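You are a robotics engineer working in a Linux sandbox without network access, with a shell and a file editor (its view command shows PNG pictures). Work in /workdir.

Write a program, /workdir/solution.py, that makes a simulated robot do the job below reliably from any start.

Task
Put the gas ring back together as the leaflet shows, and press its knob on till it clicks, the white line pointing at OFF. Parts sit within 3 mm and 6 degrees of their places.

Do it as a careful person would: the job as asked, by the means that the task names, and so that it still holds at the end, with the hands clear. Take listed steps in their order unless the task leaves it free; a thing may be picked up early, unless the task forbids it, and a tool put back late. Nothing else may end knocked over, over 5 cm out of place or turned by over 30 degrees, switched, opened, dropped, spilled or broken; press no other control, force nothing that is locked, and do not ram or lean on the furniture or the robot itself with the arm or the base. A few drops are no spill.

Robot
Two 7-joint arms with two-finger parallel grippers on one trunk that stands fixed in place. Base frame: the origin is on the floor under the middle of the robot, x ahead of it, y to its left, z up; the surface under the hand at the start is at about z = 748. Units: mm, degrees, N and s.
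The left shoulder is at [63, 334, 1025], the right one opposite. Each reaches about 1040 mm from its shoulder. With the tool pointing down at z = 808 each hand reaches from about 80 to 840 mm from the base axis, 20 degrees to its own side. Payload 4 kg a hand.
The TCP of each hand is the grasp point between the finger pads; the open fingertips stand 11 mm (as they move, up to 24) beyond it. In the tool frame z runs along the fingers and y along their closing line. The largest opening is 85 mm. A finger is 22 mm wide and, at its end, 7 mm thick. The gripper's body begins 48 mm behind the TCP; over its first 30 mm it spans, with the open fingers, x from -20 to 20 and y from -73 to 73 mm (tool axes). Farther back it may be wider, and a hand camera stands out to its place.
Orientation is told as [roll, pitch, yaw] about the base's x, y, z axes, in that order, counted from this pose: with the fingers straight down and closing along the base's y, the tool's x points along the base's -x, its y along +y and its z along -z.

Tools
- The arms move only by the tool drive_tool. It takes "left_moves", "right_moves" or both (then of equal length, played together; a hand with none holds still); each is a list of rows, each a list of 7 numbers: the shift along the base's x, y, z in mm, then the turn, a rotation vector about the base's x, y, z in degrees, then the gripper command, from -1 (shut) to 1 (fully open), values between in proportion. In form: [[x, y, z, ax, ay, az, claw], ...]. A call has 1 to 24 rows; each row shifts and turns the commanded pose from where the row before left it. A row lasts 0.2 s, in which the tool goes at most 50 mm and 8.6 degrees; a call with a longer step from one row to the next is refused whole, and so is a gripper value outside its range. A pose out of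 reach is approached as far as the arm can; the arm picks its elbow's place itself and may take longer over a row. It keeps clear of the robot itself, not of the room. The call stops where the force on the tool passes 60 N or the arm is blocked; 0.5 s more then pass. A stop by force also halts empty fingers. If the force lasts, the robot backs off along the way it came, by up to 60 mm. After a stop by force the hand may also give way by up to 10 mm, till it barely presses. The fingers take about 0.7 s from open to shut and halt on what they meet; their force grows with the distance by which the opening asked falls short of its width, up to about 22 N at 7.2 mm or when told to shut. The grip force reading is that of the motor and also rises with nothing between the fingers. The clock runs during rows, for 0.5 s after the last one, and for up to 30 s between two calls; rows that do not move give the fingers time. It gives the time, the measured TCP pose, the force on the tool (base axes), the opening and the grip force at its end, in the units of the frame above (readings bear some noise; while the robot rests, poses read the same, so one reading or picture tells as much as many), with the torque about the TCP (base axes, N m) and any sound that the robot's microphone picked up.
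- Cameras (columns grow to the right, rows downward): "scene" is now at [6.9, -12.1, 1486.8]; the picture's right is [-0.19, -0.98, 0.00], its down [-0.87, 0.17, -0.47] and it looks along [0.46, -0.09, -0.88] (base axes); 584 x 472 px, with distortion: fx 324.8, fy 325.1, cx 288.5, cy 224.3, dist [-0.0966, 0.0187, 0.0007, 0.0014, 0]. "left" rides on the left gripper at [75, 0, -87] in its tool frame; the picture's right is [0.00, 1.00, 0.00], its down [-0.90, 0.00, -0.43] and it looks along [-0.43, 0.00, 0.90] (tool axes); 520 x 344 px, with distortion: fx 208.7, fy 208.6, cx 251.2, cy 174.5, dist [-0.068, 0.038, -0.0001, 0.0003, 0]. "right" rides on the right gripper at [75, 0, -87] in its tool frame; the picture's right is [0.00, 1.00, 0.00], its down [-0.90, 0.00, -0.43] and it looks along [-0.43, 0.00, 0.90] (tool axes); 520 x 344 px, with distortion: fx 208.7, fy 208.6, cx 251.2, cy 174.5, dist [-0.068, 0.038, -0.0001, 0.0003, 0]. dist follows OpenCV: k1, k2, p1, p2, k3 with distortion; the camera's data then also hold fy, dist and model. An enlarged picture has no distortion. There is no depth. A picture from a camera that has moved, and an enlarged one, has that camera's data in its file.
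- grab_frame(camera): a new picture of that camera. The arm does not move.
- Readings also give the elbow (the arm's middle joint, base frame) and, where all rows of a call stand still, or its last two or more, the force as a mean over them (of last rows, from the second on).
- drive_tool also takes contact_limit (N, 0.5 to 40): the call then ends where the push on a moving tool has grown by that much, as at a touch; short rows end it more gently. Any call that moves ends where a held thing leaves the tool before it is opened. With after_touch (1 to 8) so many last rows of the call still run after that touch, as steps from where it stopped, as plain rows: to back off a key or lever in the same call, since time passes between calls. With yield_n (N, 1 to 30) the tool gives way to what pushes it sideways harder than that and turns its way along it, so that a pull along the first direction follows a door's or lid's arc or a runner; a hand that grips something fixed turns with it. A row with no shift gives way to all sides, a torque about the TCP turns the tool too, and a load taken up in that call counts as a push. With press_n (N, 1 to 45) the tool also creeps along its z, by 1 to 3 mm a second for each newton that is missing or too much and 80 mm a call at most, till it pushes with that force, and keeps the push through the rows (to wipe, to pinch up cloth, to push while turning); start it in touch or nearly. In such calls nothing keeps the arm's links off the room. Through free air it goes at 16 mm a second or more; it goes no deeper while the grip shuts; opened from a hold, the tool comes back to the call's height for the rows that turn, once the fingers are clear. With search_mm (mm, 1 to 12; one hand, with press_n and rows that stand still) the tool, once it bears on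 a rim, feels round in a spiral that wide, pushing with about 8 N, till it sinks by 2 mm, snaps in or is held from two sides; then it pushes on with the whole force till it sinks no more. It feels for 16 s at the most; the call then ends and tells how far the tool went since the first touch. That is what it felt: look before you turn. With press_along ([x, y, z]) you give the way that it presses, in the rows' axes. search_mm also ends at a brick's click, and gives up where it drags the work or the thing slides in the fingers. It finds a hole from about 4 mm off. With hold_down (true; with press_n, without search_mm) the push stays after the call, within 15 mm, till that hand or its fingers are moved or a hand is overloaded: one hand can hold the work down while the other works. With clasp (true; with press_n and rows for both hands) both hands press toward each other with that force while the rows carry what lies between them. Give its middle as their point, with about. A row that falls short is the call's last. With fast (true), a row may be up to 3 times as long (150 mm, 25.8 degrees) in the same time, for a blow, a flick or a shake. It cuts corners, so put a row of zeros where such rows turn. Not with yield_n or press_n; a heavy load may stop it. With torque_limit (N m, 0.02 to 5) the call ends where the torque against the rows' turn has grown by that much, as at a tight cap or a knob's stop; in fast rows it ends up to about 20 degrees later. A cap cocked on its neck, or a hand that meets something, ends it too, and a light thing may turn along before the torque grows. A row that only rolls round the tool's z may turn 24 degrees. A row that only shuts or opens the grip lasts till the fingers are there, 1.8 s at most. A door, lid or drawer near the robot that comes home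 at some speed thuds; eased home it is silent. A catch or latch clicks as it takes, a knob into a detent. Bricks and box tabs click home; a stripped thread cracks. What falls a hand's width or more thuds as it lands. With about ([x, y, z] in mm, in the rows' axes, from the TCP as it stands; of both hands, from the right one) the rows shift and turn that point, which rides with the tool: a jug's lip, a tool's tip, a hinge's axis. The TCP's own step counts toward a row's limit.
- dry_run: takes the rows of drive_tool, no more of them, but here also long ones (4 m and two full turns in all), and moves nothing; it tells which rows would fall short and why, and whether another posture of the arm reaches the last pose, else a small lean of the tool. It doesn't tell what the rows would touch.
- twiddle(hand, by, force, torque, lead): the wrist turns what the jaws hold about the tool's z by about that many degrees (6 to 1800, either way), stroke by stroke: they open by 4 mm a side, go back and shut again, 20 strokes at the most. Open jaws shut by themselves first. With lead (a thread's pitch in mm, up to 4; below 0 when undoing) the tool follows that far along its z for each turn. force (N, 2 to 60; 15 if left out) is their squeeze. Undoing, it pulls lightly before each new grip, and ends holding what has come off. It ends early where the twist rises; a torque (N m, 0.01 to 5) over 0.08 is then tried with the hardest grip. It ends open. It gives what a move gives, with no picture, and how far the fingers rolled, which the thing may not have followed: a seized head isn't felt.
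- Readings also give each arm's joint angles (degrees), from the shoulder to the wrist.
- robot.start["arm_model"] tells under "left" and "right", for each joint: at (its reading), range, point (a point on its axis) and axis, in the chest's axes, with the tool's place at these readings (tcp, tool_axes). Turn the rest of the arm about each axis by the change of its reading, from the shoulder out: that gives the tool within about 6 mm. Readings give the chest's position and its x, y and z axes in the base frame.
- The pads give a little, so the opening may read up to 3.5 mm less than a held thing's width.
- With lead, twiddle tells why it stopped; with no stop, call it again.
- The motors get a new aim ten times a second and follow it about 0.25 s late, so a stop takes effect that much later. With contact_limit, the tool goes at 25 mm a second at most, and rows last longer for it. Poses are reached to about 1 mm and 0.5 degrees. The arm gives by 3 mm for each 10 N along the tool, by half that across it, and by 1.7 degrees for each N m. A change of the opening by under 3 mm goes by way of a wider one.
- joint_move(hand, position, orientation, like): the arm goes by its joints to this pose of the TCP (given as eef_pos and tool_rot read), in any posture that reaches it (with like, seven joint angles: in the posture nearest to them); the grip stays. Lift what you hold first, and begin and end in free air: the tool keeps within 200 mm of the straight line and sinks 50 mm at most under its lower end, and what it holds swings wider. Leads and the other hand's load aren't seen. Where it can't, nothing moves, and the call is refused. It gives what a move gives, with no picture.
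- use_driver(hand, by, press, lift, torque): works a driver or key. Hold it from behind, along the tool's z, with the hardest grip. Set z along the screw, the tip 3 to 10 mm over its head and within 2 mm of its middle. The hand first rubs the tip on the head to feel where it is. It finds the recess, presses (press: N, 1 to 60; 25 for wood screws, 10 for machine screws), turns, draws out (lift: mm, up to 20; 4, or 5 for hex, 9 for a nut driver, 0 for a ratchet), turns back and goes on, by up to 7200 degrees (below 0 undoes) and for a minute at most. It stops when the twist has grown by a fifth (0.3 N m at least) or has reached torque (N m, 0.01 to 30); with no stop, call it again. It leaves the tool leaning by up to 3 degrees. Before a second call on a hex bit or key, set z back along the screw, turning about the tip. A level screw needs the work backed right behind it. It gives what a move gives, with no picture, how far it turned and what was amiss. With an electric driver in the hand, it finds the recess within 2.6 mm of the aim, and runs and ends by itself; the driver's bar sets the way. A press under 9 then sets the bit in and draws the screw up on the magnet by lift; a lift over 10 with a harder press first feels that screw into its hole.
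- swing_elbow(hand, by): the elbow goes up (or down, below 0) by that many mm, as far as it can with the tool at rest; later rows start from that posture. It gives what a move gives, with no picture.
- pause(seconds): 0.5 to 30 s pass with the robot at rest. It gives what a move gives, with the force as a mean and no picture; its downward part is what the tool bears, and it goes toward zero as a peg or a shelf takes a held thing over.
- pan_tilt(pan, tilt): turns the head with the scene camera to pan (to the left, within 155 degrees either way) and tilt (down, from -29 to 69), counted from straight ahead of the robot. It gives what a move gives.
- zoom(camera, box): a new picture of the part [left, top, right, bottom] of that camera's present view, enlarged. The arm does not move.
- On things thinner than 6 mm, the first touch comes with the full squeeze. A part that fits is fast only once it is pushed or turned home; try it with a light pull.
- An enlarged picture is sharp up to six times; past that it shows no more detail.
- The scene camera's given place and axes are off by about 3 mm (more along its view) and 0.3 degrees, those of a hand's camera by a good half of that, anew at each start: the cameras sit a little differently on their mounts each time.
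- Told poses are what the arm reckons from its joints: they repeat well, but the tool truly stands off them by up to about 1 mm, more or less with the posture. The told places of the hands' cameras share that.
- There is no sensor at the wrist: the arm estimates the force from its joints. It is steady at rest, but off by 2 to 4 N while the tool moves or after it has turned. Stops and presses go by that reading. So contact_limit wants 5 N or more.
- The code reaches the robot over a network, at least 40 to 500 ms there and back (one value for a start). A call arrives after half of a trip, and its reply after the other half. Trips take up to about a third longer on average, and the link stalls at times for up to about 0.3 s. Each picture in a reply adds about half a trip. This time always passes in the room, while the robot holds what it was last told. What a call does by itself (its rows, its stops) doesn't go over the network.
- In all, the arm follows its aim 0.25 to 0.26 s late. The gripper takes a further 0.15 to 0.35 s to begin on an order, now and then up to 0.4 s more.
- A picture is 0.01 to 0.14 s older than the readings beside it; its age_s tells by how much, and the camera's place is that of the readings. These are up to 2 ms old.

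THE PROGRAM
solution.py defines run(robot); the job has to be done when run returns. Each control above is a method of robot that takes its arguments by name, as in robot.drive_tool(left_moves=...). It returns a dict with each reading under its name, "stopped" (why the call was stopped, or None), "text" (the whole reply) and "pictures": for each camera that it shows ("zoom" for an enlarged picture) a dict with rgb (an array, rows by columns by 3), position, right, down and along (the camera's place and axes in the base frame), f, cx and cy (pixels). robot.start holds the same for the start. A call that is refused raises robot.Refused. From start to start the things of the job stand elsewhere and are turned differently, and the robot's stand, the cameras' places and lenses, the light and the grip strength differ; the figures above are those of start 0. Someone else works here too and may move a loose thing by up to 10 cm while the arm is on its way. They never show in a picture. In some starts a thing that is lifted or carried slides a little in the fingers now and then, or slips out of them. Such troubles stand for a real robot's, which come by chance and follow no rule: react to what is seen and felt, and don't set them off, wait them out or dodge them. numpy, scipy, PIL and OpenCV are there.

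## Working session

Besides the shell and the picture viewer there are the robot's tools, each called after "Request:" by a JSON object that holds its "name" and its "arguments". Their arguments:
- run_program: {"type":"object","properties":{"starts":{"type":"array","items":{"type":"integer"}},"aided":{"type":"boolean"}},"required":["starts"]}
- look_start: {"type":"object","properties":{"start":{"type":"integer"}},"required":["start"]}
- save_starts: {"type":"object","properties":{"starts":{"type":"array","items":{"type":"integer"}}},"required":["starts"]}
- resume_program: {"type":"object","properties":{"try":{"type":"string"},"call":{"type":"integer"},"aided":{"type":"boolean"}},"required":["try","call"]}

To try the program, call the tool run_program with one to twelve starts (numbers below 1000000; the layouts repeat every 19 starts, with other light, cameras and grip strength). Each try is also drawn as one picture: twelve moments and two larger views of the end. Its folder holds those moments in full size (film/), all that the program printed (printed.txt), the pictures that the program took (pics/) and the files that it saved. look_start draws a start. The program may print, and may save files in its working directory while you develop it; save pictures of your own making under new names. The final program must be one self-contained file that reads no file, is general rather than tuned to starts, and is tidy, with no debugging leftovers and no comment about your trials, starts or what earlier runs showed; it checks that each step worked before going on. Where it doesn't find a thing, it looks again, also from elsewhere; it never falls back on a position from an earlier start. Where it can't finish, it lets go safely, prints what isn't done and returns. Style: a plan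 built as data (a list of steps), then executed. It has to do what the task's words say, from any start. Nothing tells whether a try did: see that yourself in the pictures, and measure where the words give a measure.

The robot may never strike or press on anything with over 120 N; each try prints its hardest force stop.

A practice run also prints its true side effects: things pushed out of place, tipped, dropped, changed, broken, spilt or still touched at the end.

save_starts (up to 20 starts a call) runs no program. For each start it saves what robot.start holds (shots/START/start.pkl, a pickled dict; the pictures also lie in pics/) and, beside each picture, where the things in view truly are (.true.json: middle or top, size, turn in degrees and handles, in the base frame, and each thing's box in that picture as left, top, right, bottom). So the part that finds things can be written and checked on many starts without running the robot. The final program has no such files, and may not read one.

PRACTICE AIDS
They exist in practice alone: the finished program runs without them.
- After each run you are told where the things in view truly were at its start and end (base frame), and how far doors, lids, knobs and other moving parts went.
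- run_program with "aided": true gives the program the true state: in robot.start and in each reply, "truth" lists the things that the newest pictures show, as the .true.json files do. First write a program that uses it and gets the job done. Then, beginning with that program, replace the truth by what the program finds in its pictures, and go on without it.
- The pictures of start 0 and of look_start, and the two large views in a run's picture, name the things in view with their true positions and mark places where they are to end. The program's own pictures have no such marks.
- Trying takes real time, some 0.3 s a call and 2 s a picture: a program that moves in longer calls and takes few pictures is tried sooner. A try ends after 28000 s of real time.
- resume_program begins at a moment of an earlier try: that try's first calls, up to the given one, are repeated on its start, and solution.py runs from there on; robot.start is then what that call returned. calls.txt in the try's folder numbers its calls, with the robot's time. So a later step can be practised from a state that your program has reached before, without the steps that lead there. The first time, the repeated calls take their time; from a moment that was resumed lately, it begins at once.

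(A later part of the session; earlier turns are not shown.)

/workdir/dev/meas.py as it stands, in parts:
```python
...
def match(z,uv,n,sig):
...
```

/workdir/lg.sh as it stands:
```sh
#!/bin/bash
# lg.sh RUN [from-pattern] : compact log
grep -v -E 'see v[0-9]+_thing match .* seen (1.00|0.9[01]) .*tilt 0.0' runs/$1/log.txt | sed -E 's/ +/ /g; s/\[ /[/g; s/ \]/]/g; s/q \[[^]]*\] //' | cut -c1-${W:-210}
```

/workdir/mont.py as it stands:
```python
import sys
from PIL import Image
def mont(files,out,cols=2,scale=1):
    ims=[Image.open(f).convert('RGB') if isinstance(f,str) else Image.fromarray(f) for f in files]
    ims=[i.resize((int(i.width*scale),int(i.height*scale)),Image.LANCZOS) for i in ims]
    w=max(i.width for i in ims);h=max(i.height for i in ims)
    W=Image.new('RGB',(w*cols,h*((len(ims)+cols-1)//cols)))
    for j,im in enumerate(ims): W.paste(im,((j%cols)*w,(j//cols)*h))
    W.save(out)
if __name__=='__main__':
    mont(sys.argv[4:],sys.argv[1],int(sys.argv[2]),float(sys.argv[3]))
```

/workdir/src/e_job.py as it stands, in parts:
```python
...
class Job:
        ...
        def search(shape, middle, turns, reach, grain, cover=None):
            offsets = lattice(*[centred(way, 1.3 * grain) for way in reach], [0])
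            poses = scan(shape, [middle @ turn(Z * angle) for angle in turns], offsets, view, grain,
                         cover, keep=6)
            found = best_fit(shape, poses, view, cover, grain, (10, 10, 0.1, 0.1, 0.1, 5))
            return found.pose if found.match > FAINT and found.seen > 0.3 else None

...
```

```bash
cd /workdir && W=520 ./lg.sh 020_start35 | grep -n -E 'crown|dry run' | head -34; echo; W=200 ./lg.sh 020_start36 | grep -v 'thing match' | awk '/MOVE pan support/{f=1} f' | head -40
```

```text
5:[16.1] see v006_locate_flame_crown match 0.62 seen 1.00 [439.87 -370.3 758.84] yaw 0.0 tilt 20.5 d [3.61 -1.17 1.84] [20.49 -0.57 0.]
16:[43.5] dry run right [543.91 -223.03 791.23] (np.float64(-105.0), array([-0. , -0.05, 0.])) right hand would fall short: row 7, 8 (row 7: joint 1 at its end (1 is at the shoulder); short by 56.0 mm and 3.0 degrees; another posture of the arm reaches the last pose)
58:[82.0] dry run right [529.12 -399.32 771.71] (np.float64(99.41587909018493), array([0.21, -0.33, -0.])) right hand would fall short: row 6, 7 (row 6: joint 1 at its end (1 is at the shoulder); short by 69.0 mm and 4.0 degrees; another posture of the arm reaches the last pose)
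59:[82.0] dry run right [530.59 -402.57 773.31] (np.float64(114.45013353170413), array([9.32, 3.8 , 0.])) right hand would fall short: row 6, 7 (row 6: joint 1 at its end (1 is at the shoulder); short by 13.0 mm and 0.0 degrees; another posture of the arm reaches the last pose)
88:[122.4] misfit moves choose flame crown [405.95 -93.82 21.24 0.]
89:[122.4] dry run right [438.22 -379.48 778.45] (np.float64(135.0), array([20.49, -0.57, 0.])) right hand would fall short: row 7, 8 (row 7: joint 1 at its end (1 is at the shoulder); short by 61.0 mm and 14.0 degrees; another posture of the arm reaches the last pose)
90:[122.4] dry run right [438.22 -379.48 778.45] (np.float64(119.99999999999999), array([20.49, -0.57, -0.])) right hand would fall short: row 7, 8 (row 7: joint 1 at its end (1 is at the shoulder); short by 61.0 mm and 15.0 degrees; another posture of the arm reaches the last pose)
91:[122.4] dry run right [438.22 -379.48 778.45] (np.float64(-135.0), array([20.49, -0.57, -0.])) right hand would fall short: row 8, 9 (row 8: joint 1 at its end (1 is at the shoulder); short by 59.0 mm and 3.0 degrees; another posture of the arm reaches the last pose)
92:[122.4] dry run right [438.22 -379.48 778.45] (np.float64(-120.00000000000004), array([20.49, -0.57, 0.])) right hand would fall short: row 8, 9 (row 8: joint 1 at its end (1 is at the shoulder); short by 58.0 mm and 4.0 degrees; another posture of the arm reaches the last pose)
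93:[122.4] dry run right [435.19 -378.41 780.53] (np.float64(148.4171981902848), array([15.33, -9.33, -0.])) right hand would fall short: row 8, 9 (row 8: joint 1 at its end (1 is at the shoulder); short by 22.0 mm and 4.0 degrees; another posture of the arm reaches the last pose)
94:[122.4] dry run right [438.22 -379.48 778.45] (np.float64(59.99999999999999), array([20.49, -0.57, 0.])) right hand would fall short: row 8, 9 (row 8: joint 1 at its end (1 is at the shoulder); short by 60.0 mm and 24.0 degrees; another posture of the arm reaches the last pose)
95:[122.4] dry run right [437.3 -376.9 781.12] (np.float64(104.48960341029822), array([10.82, -3.17, -0.])) right hand would fall short: row 7, 8 (row 7: joint 1 at its end (1 is at the shoulder); short by 25.0 mm and 7.0 degrees; another posture of the arm reaches the last pose)
96:[122.4] dry run right [438.2 -376.79 781.17] (np.float64(89.94994596966507), array([10.49, -0.58, -0.])) right hand would fall short: row 7, 8 (row 7: joint 1 at its end (1 is at the shoulder); short by 25.0 mm and 8.0 degrees; another posture of the arm reaches the last pose)
97:[122.4] dry run right [438.21 -383.3 778.74] (np.float64(90.05166259618207), array([30.49, -0.56, 0.])) right hand would fall short: row 9, 10 (row 9: joint 1 at its end (1 is at the shoulder); short by 79.0 mm and 40.0 degrees; another posture of the arm reaches the last pose)
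98:[122.4] dry run right [437.31 -383.19 778.77] (np.float64(74.57352671124578), array([30.14, -3.26, -0.])) right hand would fall short: row 9, 10 (row 9: joint 1 at its end (1 is at the shoulder); short by 79.0 mm and 43.0 degrees; another posture of the arm reaches the last pose)
99:[122.4] dry run right [438.22 -379.48 778.45] (np.float64(45.0), array([20.49, -0.57, 0.])) right hand would fall short: row 8, 9 (row 8: joint 1 at its end (1 is at the shoulder); short by 60.0 mm and 26.0 degrees; another posture of the arm reaches the last pose)
100:[122.4] dry run right [439.11 -383.19 778.79] (np.float64(105.5261103319754), array([30.14, 2.14, -0.])) right hand would fall short: row 8, 9 (row 8: joint 1 at its end (1 is at the shoulder); short by 82.0 mm and 38.0 degrees; another posture of the arm reaches the last pose)
101:[122.4] dry run right [441.21 -378.42 780.59] (np.float64(-148.46882264861313), array([15.34, 8.18, 0.])) right hand would fall short: row 8, 9 (row 8: joint 1 at its end (1 is at the shoulder); short by 95.0 mm and 21.0 degrees; another posture of the arm reaches the last pose)
102:[122.4] dry run right [441.56 -379.21 780.3] (np.float64(-163.27068656703196), array([17.71, 9.24, 0.])) right hand would fall short: row 8, 9 (row 8: joint 1 at its end (1 is at the shoulder); short by 95.0 mm and 24.0 degrees; another posture of the arm reaches the last pose)
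103:[122.4] dry run right [438.21 -376.32 779.92] (np.float64(-90.05005403033495), array([10.49, -0.58, 0.])) right hand would fall short: row 8, 9 (row 8: joint 1 at its end (1 is at the shoulder); short by 95.0 mm and 8.0 degrees; another posture of the arm reaches the last pose)
104:[122.4] dry run right [438.22 -379.48 778.45] (np.float64(-105.0), array([20.49, -0.57, 0.])) right hand would fall short: row 8, 9 (row 8: joint 1 at its end (1 is at the shoulder); short by 58.0 mm and 5.0 degrees; another posture of the arm reaches the last pose)
105:[122.4] dry run right [439.11 -376.44 779.89] (np.float64(75.41354536989441), array([10.82, 2.02, 0.])) right hand would fall short: row 8, 9 (row 8: joint 1 at its end (1 is at the shoulder); short by 24.0 mm and 8.0 degrees; another posture of the arm reaches the last pose)
106:[122.4] dry run right [438.22 -379.48 778.45] (np.float64(-75.00000000000003), array([20.49, -0.57, 0.])) right hand would fall short: row 9, 10 (row 9: joint 1 at its end (1 is at the shoulder); short by 58.0 mm and 9.0 degrees; another posture of the arm reaches the last pose)
110:[142.1] see v044_locate_flame_crown match 0.60 seen 1.00 [437.85 -371.61 758.51] yaw -0.0 tilt 20.2 d [-0.58 0.17 0.67] [-0.33 -0.07 -0.03]
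114:[142.1] misfit moves choose flame crown [407.45 -87.15 20.17 0.]
115:[142.1] dry run right [438.19 -379.7 778.16] (np.float64(134.9846914172254), array([20.16, -0.65, 0.])) right hand would fall short: row 7, 8 (row 7: joint 1 at its end (1 is at the shoulder); short by 58.0 mm and 13.0 degrees; another posture of the arm reaches the last pose)
116:[142.1] dry run right [438.19 -379.7 778.16] (np.float64(119.98469141722543), array([20.16, -0.65, -0.])) right hand would fall short: row 7, 8 (row 7: joint 1 at its end (1 is at the shoulder); short by 58.0 mm and 15.0 degrees; another posture of the arm reaches the last pose)
117:[142.1] dry run right [438.19 -379.7 778.16] (np.float64(-135.0153085827746), array([20.16, -0.65, 0.])) right hand would fall short: row 7, 8 (row 7: joint 1 at its end (1 is at the shoulder); short by 56.0 mm and 3.0 degrees; another posture of the arm reaches the last pose)
118:[142.1] dry run right [438.19 -379.7 778.16] (np.float64(-120.0153085827746), array([20.16, -0.65, -0.])) right hand would fall short: row 7, 8 (row 7: joint 1 at its end (1 is at the shoulder); short by 56.0 mm and 4.0 degrees; another posture of the arm reaches the last pose)
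119:[142.1] dry run right [435.16 -378.62 780.24] (np.float64(148.42425685815263), array([14.99, -9.4 , -0.])) right hand would fall short: row 7, 8 (row 7: joint 1 at its end (1 is at the shoulder); short by 18.0 mm and 3.0 degrees; another posture of the arm reaches the last pose)
120:[142.1] dry run right [438.19 -379.7 778.16] (np.float64(59.98469141722541), array([20.16, -0.65, 0.])) right hand would fall short: row 9, 10 (row 9: joint 1 at its end (1 is at the shoulder); short by 57.0 mm and 23.0 degrees; another posture of the arm reaches the last pose)
121:[142.1] dry run right [437.26 -377.1 780.82] (np.float64(104.47578778907513), array([10.48, -3.24, -0.])) right hand would fall short: row 7, 8 (row 7: joint 1 at its end (1 is at the shoulder); short by 20.0 mm and 6.0 degrees; another posture of the arm reaches the last pose)
122:[142.1] dry run right [438.16 -376.99 780.87] (np.float64(89.9283919865523), array([10.16, -0.65, 0.])) right hand would fall short: row 7, 8 (row 7: joint 1 at its end (1 is at the shoulder); short by 21.0 mm and 7.0 degrees; another posture of the arm reaches the last pose)
123:[142.1] dry run right [439.06 -377.11 780.84] (np.float64(75.38466219343076), array([10.49, 1.94, -0.])) right hand would fall short: row 8, 9 (row 8: joint 1 at its end (1 is at the shoulder); short by 21.0 mm and 8.0 degrees; another posture of the arm reaches the last pose)

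[215.7] MOVE pan support left gripcost 0.0 w 68.9 pick [552.18 372.67 819.51] -134 [-0. 0.] strain 0.8 crowd 0.0 place -134 [-0. -0.] strain 0.9 crowd inf cpu 0.2
[220.8] l 16 at [551.74 373. 879.39] err [-0.72 0.13 -0.12] [0.05 0.02 -0.01] F [-0.5, 0.7, 0.8] w 85.1 tw 41 elb 1371 
[220.8] see v086_locate_pan_support match 0.71 seen 0.91 [601.14 327.25 758.8] yaw -44.1 tilt 0.1 d [0.43 2.71 -1.58] [0.3 -0.23 0.41]
[222.7] l 3 at [551.24 374.82 847.99] err [-0.82 0.16 -0.01] [-0.26 0.24 0.08] F [-0.1, 1.0, 0.8] w 85.1 tw 41 elb 1360 
[222.7] see v087_locate_pan_support match 0.69 seen 0.90 [601. 327.15 758.89] yaw -44.1 tilt 0.2 d [-0.14 -0.1 0.09] [0.06 -0.09 -0.]
[222.7] misfit attempt carry_out pan support [261.23 -59.98 0.73 0.02]
[225.7] l 8 {'contact_limit': 10} at [551.62 374.94 818.71] err [-0.19 0.38 0.66] [-0.31 -0.09 -0.02] F [0.8, -1.3, 0.1] w 85.1 tw 41 elb 1348 
[225.7] see v088_follow_pan_support match 0.68 seen 0.78 [600.99 327.21 759.02] yaw -44.0 tilt 0.1 d [-0.01 0.07 0.13] [-0.07 0.06 0.04]
[228.0] l 1 at [551.39 375.01 818.62] err [-0.42 0.45 0.56] [-0.24 -0.16 -0.12] F [1.0, -1.0, -0.4] w 68.8 tw 41 elb 1348 
[229.3] l 3 at [551.79 375.01 838.12] err [-0.02 0.45 0.06] [0.11 0.2 -0.02] F [0.8, -0.3, -5.4] w 68.8 tw 41 elb 1356 
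[234.2] l 17 at [532.19 115.21 928.12] err [0.44 -0.18 0.82] [-0.32 -0.36 0.06] F [-1.0, -0.5, -6.2] w 69.1 tw 71 elb 1377 
[234.2] see v089_follow_pan_support match 0.69 seen 0.75 [581.43 67.89 863.72] yaw -44.0 tilt 0.6 d [-1.15 1.34 -6.26] [1.23 1.18 0.04]
[234.2] misfit gauge place pan support [1.29 43.7 1.03 0.06]
[236.8] l 5 at [531.55 114.61 894.08] err [0.11 -0.05 0.15] [-0.13 -0.02 0.08] F [-0.3, 0.0, -5.3] w 69.1 tw 71 elb 1371 
[236.8] see v091_follow_pan_support match 0.67 seen 0.75 [581.97 66.4 831.67] yaw -44.0 tilt 0.5 d [0.11 0.06 0.37] [0.11 0.05 -0.02]
[236.8] misfit gauge line_up pan support [0.41 11.71 0.35 0.11]
[239.5] l 6 {'contact_limit': 8} at [527.36 118.9 893.85] err [-4.35 4.32 7.77] [-0.3 -0.46 0.01] F [-13.0, 8.1, 7.8] w 54.0 tw 70 elb 1373 stopped in row 6 (left hand): the force on the tool changed 
[239.5] SETBACK it slipped out of the fingers
[243.7] l 17 at [381.16 580.8 1045.65] err [1.16 0.8 -4.35] [0.41 0.45 0.4] F [0.0, -1.0, -5.4] w 54.0 tw 1 elb 1432 
[245.3] l 1 at [378.66 578.8 1049.65] err [-1.34 -1.2 -0.35] [-0.46 -0.23 -0.2] F [-0.9, -0.5, -5.0] w 54.0 tw -0 elb 1433 
[245.3] see v096_locate_pan_support match 0.02 seen 1.00 [601.63 333.21 756.34] yaw -42.3 tilt 2.9 d [0.64 5.99 -2.69] [2.34 1.59 1.77]
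[245.3] see v097_locate_pan_support match 0.09 seen 1.00 [459.82 -264.59 755.9] yaw -22.3 tilt 8.3 d [1.11 -3.24 -1.1] [-7.76 2.99 -22.22]
[245.3] see v098_locate_pan_support match 0.07 seen 0.95 [306.85 88.65 757.35] yaw 1.6 tilt 4.5 d [-11.86 -15.99 0.35] [4.22 1.62 1.65]
[245.3] see v099_locate_pan_support match 0.13 seen 0.94 [663.74 -155.78 758.7] yaw -5.0 tilt 6.0 d [3.03 3.57 1.7] [-5.63 2.02 -5.02]
[245.3] see v100_locate_pan_support match 0.08 seen 0.91 [473.83 -155.71 752.69] yaw -4.4 tilt 2.4 d [15.12 5.64 -4.31] [-2.39 -0.42 -4.42]
[245.3] see v101_locate_pan_support match 0.08 seen 0.91 [471.75 -153.48 758.95] yaw -7.4 tilt 1.1 d [-16.96 7.88 1.95] [-0.88 0.73 -7.36]
[245.3] see v102_locate_pan_support match 0.15 seen 0.96 [579.08 36.13 824.37] yaw 28.1 tilt 7.6 d [-3.97 -2.96 1.38] [-6.91 3.36 28.03]
[245.3] see v103_locate_pan_support match 0.16 seen 1.00 [557.64 30.77 849.19] yaw 20.7 tilt 10.9 d [-2.75 -6.71 -1.8] [-8.36 7.06 20.61]
[245.3] see v104_locate_pan_support match 0.15 seen 1.00 [533.57 22.83 880.7] yaw 3.6 tilt 5.1 d [-1.52 -10.34 1.72] [1.2 5. 3.61]
[245.3] see v105_locate_pan_support match 0.12 seen 1.00 [422.98 -50.1 847.33] yaw -0.0 tilt 4.9 d [14.92 -3.07 -3.6] [3.43 3.52 -0.02]
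[245.3] see v106_locate_pan_support match 0.15 seen 0.99 [574.05 -55.29 848.59] yaw -1.0 tilt 0.8 d [8.61 -4.82 -2.4] [-0.82 -0.21 -1.01]
[245.3] see v107_locate_pan_support match 0.06 seen 0.96 [585.58 285.42 818.53] yaw -22.2 tilt 39.9 d [-15.41 -41.79 59.51] [22.76 32.97 20.93]
[245.3] see v108_locate_pan_support match 0.14 seen 1.00 [470.98 -300.62 795.34] yaw 6.1 tilt 34.7 d [12.27 -39.27 38.34] [-23.38 -25.71 5.92]
[245.3] see v109_locate_pan_support match 0.12 seen 1.00 [332.19 123.41 837.38] yaw -10.5 tilt 44.9 d [13.48 18.76 80.38] [-40.08 -20.4 -9.97]
[245.3] see v110_locate_pan_support match 0.17 seen 1.00 [634.88 -137.01 828.5] yaw -11.1 tilt 37.0 d [-25.83 22.34 71.5] [1.89 37.06 -10.73]
[245.3] see v111_locate_pan_support match 0.10 seen 0.99 [394.83 -146.1 802.18] yaw 17.2 tilt 37.6 d [-63.88 15.25 45.18] [-15.99 34.22 16.6]
[245.3] see v112_locate_pan_support match 0.11 seen 0.99 [399.12 -148.89 794.79] yaw 16.1 tilt 39.6 d [-89.59 12.46 37.79] [-17.88 35.48 15.47]
[245.3] see v113_locate_pan_support match 0.16 seen 0.99 [557.08 84.75 869.39] yaw -30.3 tilt 30.6 d [-25.96 45.67 46.4] [18.53 24.77 -29.53]
[245.3] see v114_locate_pan_support match 0.16 seen 1.00 [569.58 40.18 846.17] yaw -3.8 tilt 0.6 d [9.2 2.7 -4.82] [0.44 -0.34 -3.84]
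[245.3] see v115_locate_pan_support match 0.16 seen 1.00 [503.01 86.01 927.27] yaw 44.9 tilt 34.5 d [-32.09 52.84 48.29] [30.78 17.48 43.48]
```

View /workdir/runs/020_start36/film.png

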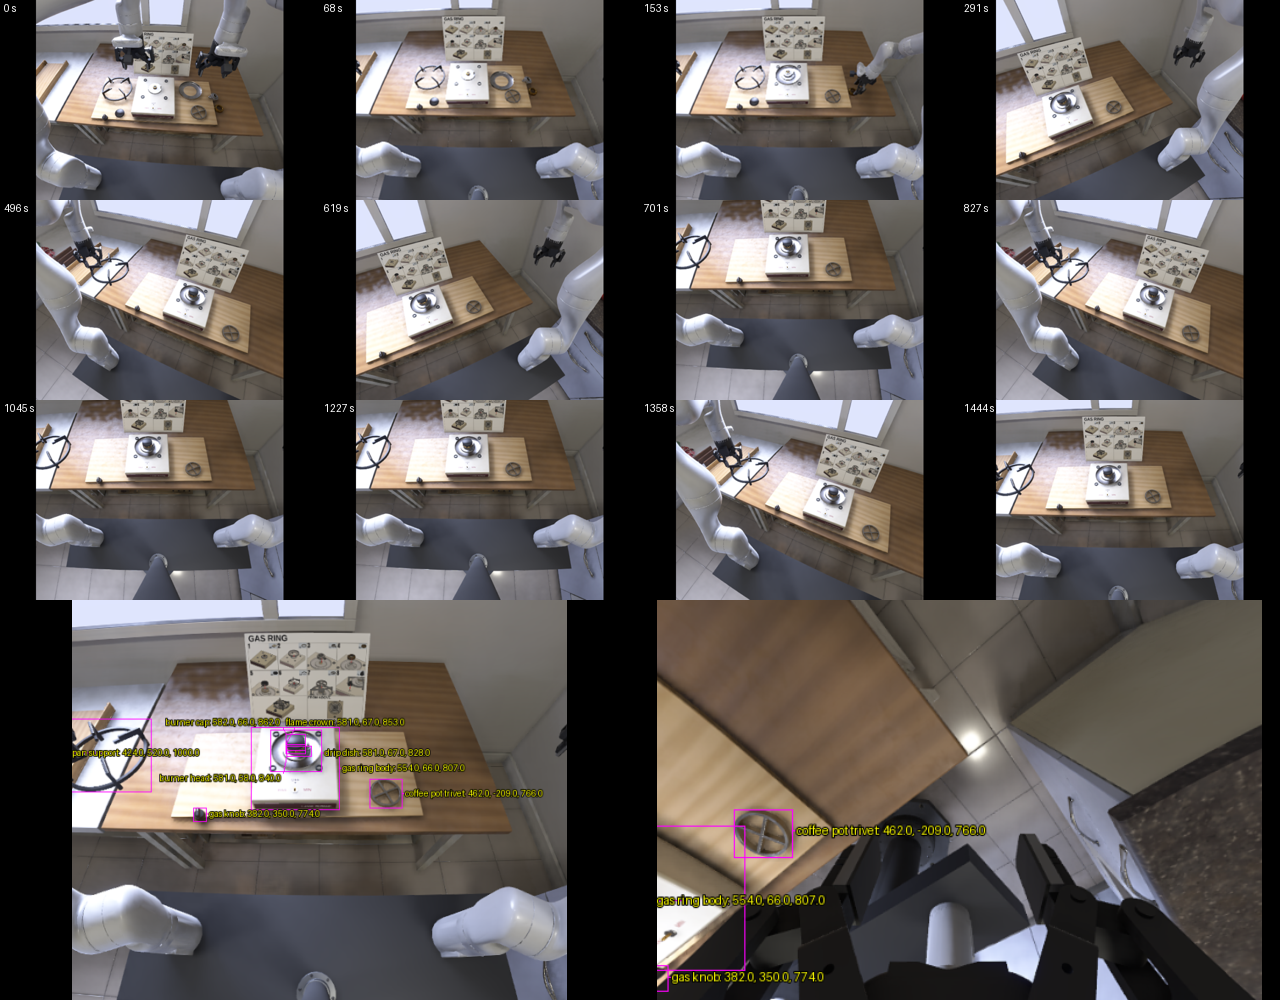

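```bash
cd /workdir && grep -E '^\[ *[0-9.]+\] (r |MOVE)' runs/020_start35/log.txt | sed -E 's/ +/ /g; s/err .* q /q /' | cut -c1-170 | head -50; python - <<'E'
import pickle
s=pickle.load(open('/workdir/shots/0/start.pkl','rb'))
for side in ('left','right'):
    m=s['arm_model'][side]
    print(side, m)
E
```

```text
[ 16.1] r 32 at [ 380.23 -578.81 1051.32] q [107, -16, 138, 91, 11, 77, -9] tw -0 elb 1429 
[ 43.5] MOVE drip dish right gripcost 0.0 w 4.3 pick [ 563.71 -296.92 791.25] 135 [-0. -0.] strain 0.8 crowd 0.0 place 163 [ 0. -0.] strain 1.0 crowd 1.7 cpu 0.4
[ 49.0] r 14 at [ 563.43 -296.06 851.66] q [158, -44, 141, 92, 32, 56, -72] tw -49 elb 1332 
[ 51.2] r 3 at [ 566.07 -295.25 821.12] q [159, -47, 142, 92, 34, 53, -74] tw -49 elb 1315 
[ 54.3] r 8 {'contact_limit': 10} at [ 566.41 -295.6 792.1 ] q [159, -50, 143, 94, 36, 50, -76] tw -49 elb 1301 
[ 56.5] r 1 at [ 566.47 -295.42 791.96] q [159, -50, 143, 94, 36, 50, -76] tw -49 elb 1301 
[ 58.1] r 3 at [ 565.87 -295.22 811.96] q [159, -48, 142, 93, 35, 52, -75] tw -49 elb 1310 
[ 62.1] r 16 at [553.67 -61.42 899.26] q [175, -60, 107, 76, 57, 83, -82] tw -46 elb 1240 
[ 65.3] r 5 at [554.7 -62.51 868.93] q [174, -62, 108, 79, 58, 78, -83] tw -46 elb 1227 
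[ 67.6] r 1 at [554.85 -62.91 867.01] q [174, -62, 108, 79, 59, 78, -83] tw -46 elb 1227 
[ 70.0] r 1 at [555.08 -62.55 864.88] q [173, -62, 108, 80, 59, 77, -83] tw -45 elb 1225 
[ 72.4] r 1 at [554.96 -63.16 863.89] q [174, -63, 108, 79, 58, 78, -83] tw -45 elb 1223 
[ 76.1] r 8 {'contact_limit': 8} at [554.49 -62.3 852.89] q [174, -63, 108, 80, 59, 77, -83] tw -45 elb 1218 
[ 78.7] r 1 at [554.79 -62.6 853.17] q [174, -63, 108, 80, 59, 77, -83] tw -45 elb 1218 
[ 80.5] r 5 at [554.89 -63.8 865.47] q [173, -62, 108, 79, 58, 78, -83] tw -45 elb 1224 
[ 82.0] r 3 at [554.29 -64.7 900.47] q [173, -60, 106, 77, 56, 81, -81] tw -45 elb 1241 
[ 82.0] MOVE burner head right gripcost 1.5 w 56.0 pick [ 530.27 -406.24 771.59] 99 [20. 3.] strain 0.9 crowd 0.0 place 73 [19. -6.] strain 2.4 crowd 2.5 cpu 0.2
[ 89.3] r 16 at [ 533.66 -426.57 827.96] q [121, -66, 109, 89, 44, 70, -96] tw -58 elb 1200 
[ 92.9] r 2 at [ 534.05 -415.73 801.34] q [123, -68, 111, 90, 45, 67, -98] tw -60 elb 1190 
[ 97.4] r 8 {'contact_limit': 10} at [ 532.43 -406.28 772.95] q [124, -70, 113, 92, 47, 63, -99] tw -61 elb 1177 
[ 100.0] r 1 at [ 532.67 -406.25 773.37] q [124, -70, 113, 92, 48, 63, -99] tw -61 elb 1177 
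[ 101.5] r 3 at [ 532.27 -406.15 793.67] q [123, -68, 112, 92, 46, 64, -99] tw -61 elb 1190 
[ 107.2] r 24 at [573.47 4.15 899.57] q [174, -51, 123, 83, 36, 50, -160] tw -133 elb 1293 
[ 109.8] r 2 at [573.28 4.26 888.91] q [175, -51, 124, 84, 38, 49, -161] tw -134 elb 1291 
[ 116.8] r 24 {'contact_limit': 8} at [573.47 3.4 854.21] q [175, -54, 126, 86, 40, 45, -162] tw -133 elb 1278 
[ 119.5] r 1 at [573.34 3.3 852.22] q [175, -54, 127, 86, 40, 45, -162] tw -133 elb 1277 
[ 120.9] r 3 at [572.14 -0.2 864.32] q [174, -53, 126, 86, 39, 46, -161] tw -133 elb 1283 
[ 122.4] r 3 at [568.14 -11.8 897.22] q [172, -50, 123, 86, 37, 49, -160] tw -132 elb 1300 
[ 142.1] r 20 at [ 378.5 -579.34 1049.81] q [92, -51, 74, 92, 50, 101, -51] tw -0 elb 1293 
left {'at': [34.55, 47.84, -13.72, 24.66, 10.65, 108.01, 139.46], 'range': [[-175.0, 175.0], [-126.0, 126.0], [-175.0, 175.0], [2.0, 145.0], [-175.0, 175.0], [-117.0, 117.0], [-175.0, 175.0]], 'point': [[60.0, 330.0, -128.4], [63.1, 334.4, 0.0], [195.1, 251.2, 141.2], [319.2, 158.3, 283.6], [465.5, 24.9, 349.2], [541.9, -40.7, 382.0], [541.8, -40.8, 214.5]], 'axis': [[0.0, 0.0, -1.0], [0.5672, 0.8236, 0.0], [0.6105, -0.4204, 0.6713], [0.6821, 0.7098, -0.1758], [0.7228, -0.6179, 0.3095], [0.6498, 0.7601, 0.0], [0.0003, -0.0002, -1.0]], 'slides': [False, False, False, False, False, False, False], 'tcp': [541.9, -40.9, 72.5], 'tool_axes': [[-1.0, -0.0002, -0.0003], [-0.0002, 1.0, -0.0002], [0.0003, -0.0002, -1.0]]}
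right {'at': [2.2, 27.14, 46.04, 75.0, -19.23, 85.59, -137.94], 'range': [[-175.0, 175.0], [-126.0, 126.0], [-175.0, 175.0], [2.0, 145.0], [-175.0, 175.0], [-117.0, 117.0], [-175.0, 175.0]], 'point': [[60.0, -330.0, -128.4], [60.2, -335.4, 0.0], [156.4, -338.1, 187.2], [256.2, -329.8, 372.3], [414.5, -464.3, 354.5], [493.1, -534.9, 346.5], [493.4, -534.9, 179.0]], 'axis': [[0.0, 0.0, 1.0], [-0.0383, 0.9993, 0.0], [-0.4559, -0.0175, -0.8899], [0.6134, 0.7182, -0.3284], [-0.7409, 0.6673, 0.0756], [0.6693, 0.743, 0.0], [-0.0009, 0.0008, 1.0]], 'slides': [False, False, False, False, False, False, False], 'tcp': [493.5, -535.0, 37.0], 'tool_axes': [[-1.0, -0.0008, -0.0009], [-0.0008, 1.0, -0.0008], [0.0009, -0.0008, -1.0]]}
```

```bash
cd /workdir && grep -h 'dry run' runs/01[2378]*/log.txt | sed -E 's/.*would fall short: [^(]*\(row [0-9]+: //; s/short by.*degrees//' | sort | uniq -c | sort -rn | head; for d in runs/01[2378]*; do echo -n "$d:$(grep -c 'dry run' $d/log.txt) "; done; echo; cat dev/load.py
```

```text
     40 joint 1 at its end (1 is at the shoulder); ; another posture of the arm reaches the last pose)
      9 the arm would meet the other arm; ; another posture of the arm reaches the last pose)
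runs/012_start1:0 runs/012_start12:3 runs/012_start15:2 runs/012_start16:0 runs/012_start17:0 runs/012_start18:0 runs/012_start2:0 runs/012_start3:0 runs/012_start4:0 runs/012_start5:0 runs/012_start6:0 runs/012_start8:0 runs/013_start17:0 runs/013_start18:0 runs/013_start19:0 runs/013_start20:0 runs/013_start21:0 runs/013_start22:0 runs/013_start25:0 runs/013_start26:0 runs/013_start29:0 runs/013_start30:20 runs/013_start31:2 runs/013_start32:0 runs/017_start17:0 runs/017_start23:0 runs/017_start24:0 runs/017_start27:0 runs/017_start28:0 runs/017_start30:20 runs/017_start33:0 runs/017_start34:2 runs/018_start0:0 runs/018_start1:0 runs/018_start2:0 runs/018_start3:0 runs/018_start4:0 runs/018_start5:0 runs/018_start7:0 runs/018_start8:0 
import sys,pickle,glob,time,json
sys.path.insert(0,'/workdir')
from mont import mont
import os
for f in sorted(glob.glob('/workdir/src/[ab]_*.py')): exec(compile(open(f).read(),f,'exec'))
np.set_printoptions(precision=2,suppress=True,linewidth=160)
def V(p,screen=None): return View(p['rgb'],camera_pose(p),p['f'],(p['cx'],p['cy']),screen)
def draw(view,items,up=1,cover=None):
    im=cv2.resize(view.rgb.astype(np.uint8),None,fx=up,fy=up,interpolation=cv2.INTER_CUBIC)
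    for k,(shape,pose) in enumerate(items):
        pts=exposed(shape,pose,view,cover)[0]
        if not len(pts): continue
        for u,v in (view.project(pts)+.5)*up-.5:
            cv2.circle(im,(int(round(u*8)),int(round(v*8))),6,[(255,0,0),(0,255,0),(0,255,255),(255,0,255),(255,255,0)][k%5],-1,cv2.LINE_AA,3)
    return im
STARTS=[0,2,4,6,7,8,9,12,13,14,15,17]
def D(s): return pickle.load(open(f'/workdir/runs/007_start{s}/out.pkl','rb'))
import inspect
NAMES={'body':'gas ring body','dish':'drip dish','head':'burner head','crown':'flame crown','cap':'burner cap','support':'pan support','trivet':'coffee pot trivet','knob':'gas knob'}
HEIGHT=dict(dish=13.5,head=22,crown=17,cap=11,support=62,trivet=12,knob=28)
def true_pose(name,truth):
    t=[t for t in truth if t['name']==NAMES[name]][0]; c=np.array(t['centre'],float)
    if name=='body': return shift(c[0],c[1],820)@turn(Z*(t['yaw']+90))@shift(27)
    T=shift(*c)@turn(Z*(t['yaw']+{'support':45,'knob':90}.get(name,0)))@shift(-8.5 if name=='head' else 0,0,-HEIGHT[name]/2)
    return T
def LOG(r): return pickle.load(open(f'/workdir/runs/{r}_start1/log.pkl','rb'))
def allpts(shape,pose,eye):
    eye=apply(inv(pose),eye); e=shape.edges; rods=e[e[:,9]>0]; t,r=rods[:,3:6],rods[:,9:10]
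    s=eye-rods[:,:3]; s-=t*(s*t).sum(1,keepdims=True); d=np.maximum(norm(s,axis=1,keepdims=True),r+1e-6)
    rows=[e[e[:,9]==0]]; ok=[np.ones(len(rows[0]),bool)]
    for side in(-1,1):
        n=(s*r+side*np.cross(t,s)*np.sqrt(d**2-r**2))/d**2; g=rods.copy(); g[:,:3]+=r*n; rows.append(g); ok.append((n*rods[:,6:9]).sum(1)>=.7*norm(rods[:,6:9],axis=1))
    rows=np.vstack(rows); ok=np.concatenate(ok)&~shape.hides(rows[:,:3],eye)
    return apply(pose,rows[:,:3]),rows[:,3:6]@pose[:3,:3].T,rows[:,10],ok
def tune(build,free,views,poses,blurs=(2.5,1.5,1.2,1,1,1),sd=(.7,.3),dims=None):
    """each view has its own pose, tied to the given one by sd"""
    fn=getattr(build,'__wrapped__',build)
    dims={**{k:p.default for k,p in inspect.signature(fn).parameters.items()},**(dims or {})}; d0=dict(dims); poses=list(poses); p0=list(poses); k=len(free); n=len(views)
    for b in blurs:
      for it in range(3):
        sh=fn(**dims); alts=[fn(**{**dims,f:dims[f]+.01}) for f in free]
        A=np.zeros((k+6*n,)*2); g=np.zeros(k+6*n)
        for j,f in enumerate(free): A[j,j]=1/2**2; g[j]=(d0[f]-dims[f])/2**2
        for i,(v,T) in enumerate(zip(views,poses)):
            P,t,w,ok=allpts(sh,T,v.eye); ok&=v.shows(P)&~v.screen.hides(P,v.eye,1.5)
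            px=v.project(P[ok]); N=v.normals(P[ok],t[ok]); ways,sure=v.nearest_edges(px,N,b)
            J=np.zeros((ok.sum(),k+6*n))
            for j,a in enumerate(alts): J[:,j]=((v.project(allpts(a,T,v.eye)[0][ok])-px)*N).sum(1)/.01
            for j in range(6):
                e=np.zeros(6);e[j]=.01; J[:,k+6*i+j]=((v.project(apply(nudged(T,e[:3],e[3:])@inv(T),P[ok]))-px)*N).sum(1)/.01
            W=w[ok]*sure/(sure+.2)/(2*b)**2; A+=J.T@(J*W[:,None]); g+=J.T@(W*ways)
            s=1/np.repeat(sd,3)**2; ix=k+6*i+np.arange(6); A[ix,ix]+=s; g[ix]+=s*np.concatenate(difference(p0[i],T))
        x=np.linalg.solve(A,g)
        for j,f in enumerate(free): dims[f]+=x[j]
        poses=[nudged(T,x[k+6*i:k+6*i+3],x[k+6*i+3:k+6*i+6]) for i,T in enumerate(poses)]
    C=np.sqrt(np.diag(inv(A)))
    print({f:(round(d0[f],2),round(float(dims[f]),2),round(float(C[j]),2)) for j,f in enumerate(free)})
    return fn(**dims),poses
MOUNT=shift(75,0,-87)@turn(Y*-25.5)@turn(Z*90)
```

```bash
cd /workdir && python - <<'E'
import re,glob
for d in sorted(glob.glob('runs/01[237]_*')+glob.glob('runs/020*')):
    out={'l':[], 'r':[]}; ext={'l':[], 'r':[]}
    for line in open(d+'/log.txt'):
        m=re.match(r'\[ *[\d.]+\] ([lr]) \d+.* at \[([^]]*)\].* q (\[[^]]*\])',line)
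        if not m: continue
        p=[float(v) for v in m[2].split()]; q=eval(m[3]); ext[m[1]].append(q)
        if abs(p[0]-380)<5 and abs(abs(p[1])-580)<5 and p[2]>1040: out[m[1]].append(q[:3])
    import numpy as np
    print(d[5:], *[f"{s} first {out[s][0]} last {out[s][-1]} q1 {np.array(ext[s])[:,0].min()}..{np.array(ext[s])[:,0].max()} q3 {np.array(ext[s])[:,2].min()}..{np.array(ext[s])[:,2].max()} |" for s in 'lr'])
E
grep -h 'other arm' runs/01[237]*/log.txt | cut -c1-260 | head -4
```

```text
012_start1 l first [-16, 14, 28] last [-11, 15, 36] q1 -16..49 q3 12..36 | r first [-14, 15, 32] last [-4, 16, 46] q1 -14..49 q3 -19..46 |
012_start12 l first [-20, 14, 23] last [-48, 14, -13] q1 -48..69 q3 -56..23 | r first [-59, 16, -28] last [-57, 16, -24] q1 -59..52 q3 -53..-16 |
012_start15 l first [-2, 16, 48] last [2, 18, 55] q1 -2..60 q3 2..55 | r first [-13, 15, 34] last [-6, 16, 44] q1 -28..93 q3 -11..48 |
012_start16 l first [-24, 14, 19] last [-19, 14, 25] q1 -24..37 q3 -12..25 | r first [-57, 16, -25] last [-44, 14, -7] q1 -57..33 q3 -48..-1 |
012_start17 l first [-56, 15, -23] last [-40, 14, -2] q1 -57..29 q3 -48..-1 | r first [-58, 16, -26] last [-68, 18, -40] q1 -70..30 q3 -61..0 |
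012_start18 l first [-36, 14, 3] last [-51, 15, -17] q1 -51..60 q3 -57..3 | r first [-37, 14, 2] last [-30, 14, 10] q1 -37..34 q3 -16..10 |
012_start2 l first [-37, 14, 2] last [-10, 15, 37] q1 -38..43 q3 -34..37 | r first [-25, 14, 18] last [-19, 14, 25] q1 -25..44 q3 -26..26 |
012_start3 l first [-32, 14, 8] last [-17, 14, 27] q1 -32..39 q3 -24..27 | r first [-34, 14, 5] last [-21, 14, 23] q1 -34..43 q3 -33..23 |
012_start4 l first [-17, 14, 28] last [-21, 14, 23] q1 -21..44 q3 -25..34 | r first [-11, 15, 36] last [-8, 16, 41] q1 -11..44 q3 -13..41 |
012_start5 l first [-22, 14, 21] last [-30, 14, 10] q1 -31..52 q3 -40..21 | r first [-32, 14, 8] last [-29, 14, 13] q1 -32..35 q3 -14..13 |
012_start6 l first [-24, 14, 19] last [-6, 16, 42] q1 -26..50 q3 -26..42 | r first [-21, 14, 22] last [-9, 16, 38] q1 -21..49 q3 -17..38 |
012_start8 l first [-27, 14, 15] last [-25, 14, 17] q1 -27..40 q3 -21..17 | r first [-32, 14, 7] last [-23, 14, 19] q1 -32..34 q3 -25..19 |
013_start17 l first [-56, 16, -24] last [-50, 15, -15] q1 -58..8 q3 -44..-15 | r first [-58, 16, -26] last [-52, 15, -17] q1 -58..29 q3 -61..0 |
013_start18 l first [-36, 14, 3] last [-29, 14, 11] q1 -40..58 q3 -36..11 | r first [-37, 14, 2] last [-30, 14, 11] q1 -37..40 q3 -31..11 |
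013_start19 l first [5, 20, 60] last [6, 20, 63] q1 5..68 q3 19..63 | r first [-12, 15, 34] last [10, 22, 69] q1 -29..89 q3 -16..69 |
013_start20 l first [-8, 16, 40] last [-4, 16, 46] q1 -8..55 q3 23..46 | r first [-7, 16, 42] last [3, 18, 56] q1 -7..55 q3 -9..56 |
013_start21 l first [-41, 14, -4] last [-18, 14, 26] q1 -41..36 q3 -38..26 | r first [-32, 14, 8] last [-25, 14, 17] q1 -32..41 q3 -31..18 |
013_start22 l first [-49, 15, -15] last [-32, 14, 9] q1 -50..22 q3 -37..9 | r first [-44, 14, -7] last [-30, 14, 10] q1 -44..39 q3 -40..12 |
013_start25 l first [-30, 14, 11] last [-32, 14, 8] q1 -37..48 q3 -41..11 | r first [-19, 14, 25] last [-24, 14, 19] q1 -24..42 q3 -12..25 |
013_start26 l first [-24, 14, 19] last [-5, 16, 44] q1 -33..48 q3 -10..44 | r first [-42, 14, -4] last [-38, 14, -1] q1 -64..36 q3 -43..10 |
013_start29 l first [-21, 14, 22] last [-17, 14, 28] q1 -22..42 q3 -11..29 | r first [-61, 16, -30] last [-56, 16, -24] q1 -61..22 q3 -49..-18 |
013_start30 l first [-1, 17, 50] last [-17, 14, 28] q1 -29..70 q3 -27..50 | r first [104, -18, 133] last [89, -37, 91] q1 89..175 q3 91..143 |
013_start31 l first [-24, 14, 18] last [-42, 14, -4] q1 -44..67 q3 -50..19 | r first [-49, 14, -13] last [-47, 14, -12] q1 -49..54 q3 -45..-3 |
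013_start32 l first [-24, 14, 19] last [-19, 14, 25] q1 -33..47 q3 -24..25 | r first [-23, 14, 19] last [-30, 14, 11] q1 -30..47 q3 -28..33 |
017_start17 l first [-56, 16, -24] last [-52, 15, -18] q1 -59..13 q3 -43..-18 | r first [-59, 16, -27] last [-21, 14, 23] q1 -59..40 q3 -60..23 |
017_start23 l first [-13, 15, 34] last [-16, 14, 29] q1 -16..47 q3 -21..38 | r first [-59, 16, -28] last [-50, 15, -16] q1 -59..16 q3 -62..-16 |
017_start24 l first [-50, 15, -16] last [-54, 15, -21] q1 -54..44 q3 -56..-4 | r first [-32, 14, 9] last [-30, 14, 11] q1 -32..35 q3 -13..11 |
017_start27 l first [-24, 14, 19] last [-22, 14, 22] q1 -24..30 q3 -10..23 | r first [-38, 14, 1] last [-29, 14, 12] q1 -38..32 q3 -31..13 |
017_start28 l first [-15, 14, 30] last [-19, 14, 25] q1 -19..48 q3 -10..36 | r first [-63, 17, -34] last [-38, 14, 0] q1 -63..32 q3 -54..0 |
017_start30 l first [-1, 17, 50] last [-18, 14, 26] q1 -29..70 q3 -33..50 | r first [104, -18, 133] last [89, -36, 92] q1 89..175 q3 92..143 |
017_start33 l first [-18, 14, 27] last [-7, 16, 42] q1 -18..50 q3 -8..42 | r first [-62, 16, -31] last [-52, 15, -17] q1 -62..26 q3 -64..-7 |
017_start34 l first [-1, 17, 51] last [5, 19, 59] q1 -1..69 q3 30..59 | r first [-31, 14, 10] last [-19, 14, 25] q1 -46..84 q3 -32..36 |
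020_start35 l first [-17, 14, 27] last [-16, 14, 29] q1 -17..32 q3 -3..29 | r first [107, -16, 138] last [92, -51, 74] q1 92..175 q3 74..143 |
020_start36 l first [-24, 14, 18] last [-20, 14, 24] q1 -24..29 q3 -13..24 | r first [-37, 14, 2] last [-27, 14, 15] q1 -37..37 q3 -41..15 |
[ 138.9]   dry run left [ 220.17 -309.81  780.6 ] (np.float64(103.22030488597969), array([  0.49, -10.25,   0.  ])) left hand would fall short: row 3, 4, 5, 6 (row 3: the arm would meet the other arm; short by 9.0 mm and 1.0 degrees; another posture of the arm
[ 322.2]   dry run right [250.42 405.96 800.22] (np.float64(32.09552521959194), array([ 10.47, -17.06,  -0.  ])) right hand would fall short: row 5, 6, 7, 8, 9 (row 5: the arm would meet the other arm; short by 61.0 mm and 16.0 degrees; another posture of the 
[ 424.9]   dry run right [250.91 404.24 800.24] (np.float64(30.925426678974052), array([ 10.17, -17.35,   0.  ])) right hand would fall short: row 5, 6, 7, 8, 9 (row 5: the arm would meet the other arm; short by 65.0 mm and 16.0 degrees; another posture of the
[ 251.6]   dry run right [248.37 197.12 791.32] (np.float64(106.16812684663013), array([-10.08, -31.57,  -0.  ])) right hand would fall short: row 4, 5, 6, 7 (row 4: the arm would meet the other arm; short by 4.0 mm and 2.0 degrees; another posture of the arm 
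```

```bash
cd /workdir && ls runs/019_start36/pics/*.png | tail -9 && python mont.py /tmp/m.png 3 0.75 $(ls runs/019_start36/pics/*.png | tail -6) && grep -h 'inspect' runs/01[237]*/log.txt | grep -E 'see|misfit' | awk '/see/{m=$0; next} {print m " ||| " $0}' | sed -E 's/ +/ /g' | python -c "
import sys,re,collections,numpy as np
D=collections.defaultdict(list)
for l in sys.stdin:
    m=re.search(r'match ([\d.]+) seen ([\d.]+).*\|\|\|.*misfit \w+ \w+ ([a-z ]+) \[([^]]*)\]',l)
    if m: D[m[3]].append([float(m[1]),float(m[2]),*map(float,m[4].split())])
for k,v in D.items():
    v=np.array(v); print(k,len(v),'match',v[:,0].min(),np.median(v[:,0]),'seen',v[:,1].min(),v[:,1].max(),'aside',np.sort(v[:,2])[-4:],'tilt',v[:,4].max(),'twist',v[:,5].max())
"
```

```text
runs/019_start36/pics/306_scene.png
runs/019_start36/pics/307_zoom.png
runs/019_start36/pics/308_zoom.png
runs/019_start36/pics/309_zoom.png
runs/019_start36/pics/310_zoom.png
runs/019_start36/pics/311_zoom.png
runs/019_start36/pics/312_zoom.png
runs/019_start36/pics/313_zoom.png
runs/019_start36/pics/314_zoom.png
drip dish 32 match 0.49 0.57 seen 0.61 0.86 aside [1.35 1.36 1.67 1.72] tilt 0.85 twist 0.0
burner head 32 match 0.22 0.525 seen 0.05 0.29 aside [1.26 1.27 1.27 2.04] tilt 0.28 twist 3.51
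flame crown 32 match 0.48 0.65 seen 0.02 0.14 aside [1.37 1.51 1.69 2.12] tilt 0.09 twist 0.0
burner cap 32 match 0.6 0.675 seen 0.34 1.0 aside [1.29 1.41 1.41 2.07] tilt 0.45 twist 0.0
pan support 31 match 0.55 0.61 seen 0.85 0.91 aside [1.08 1.24 1.25 1.29] tilt 0.4 twist 1.79
trivet 31 match 0.62 0.69 seen 0.99 1.0 aside [0.81 0.83 0.85 1.12] tilt 0.41 twist 0.76
knob 29 match 0.72 0.78 seen 1.0 1.0 aside [0.51 0.52 0.54 0.66] tilt 0.48 twist 2.07
```

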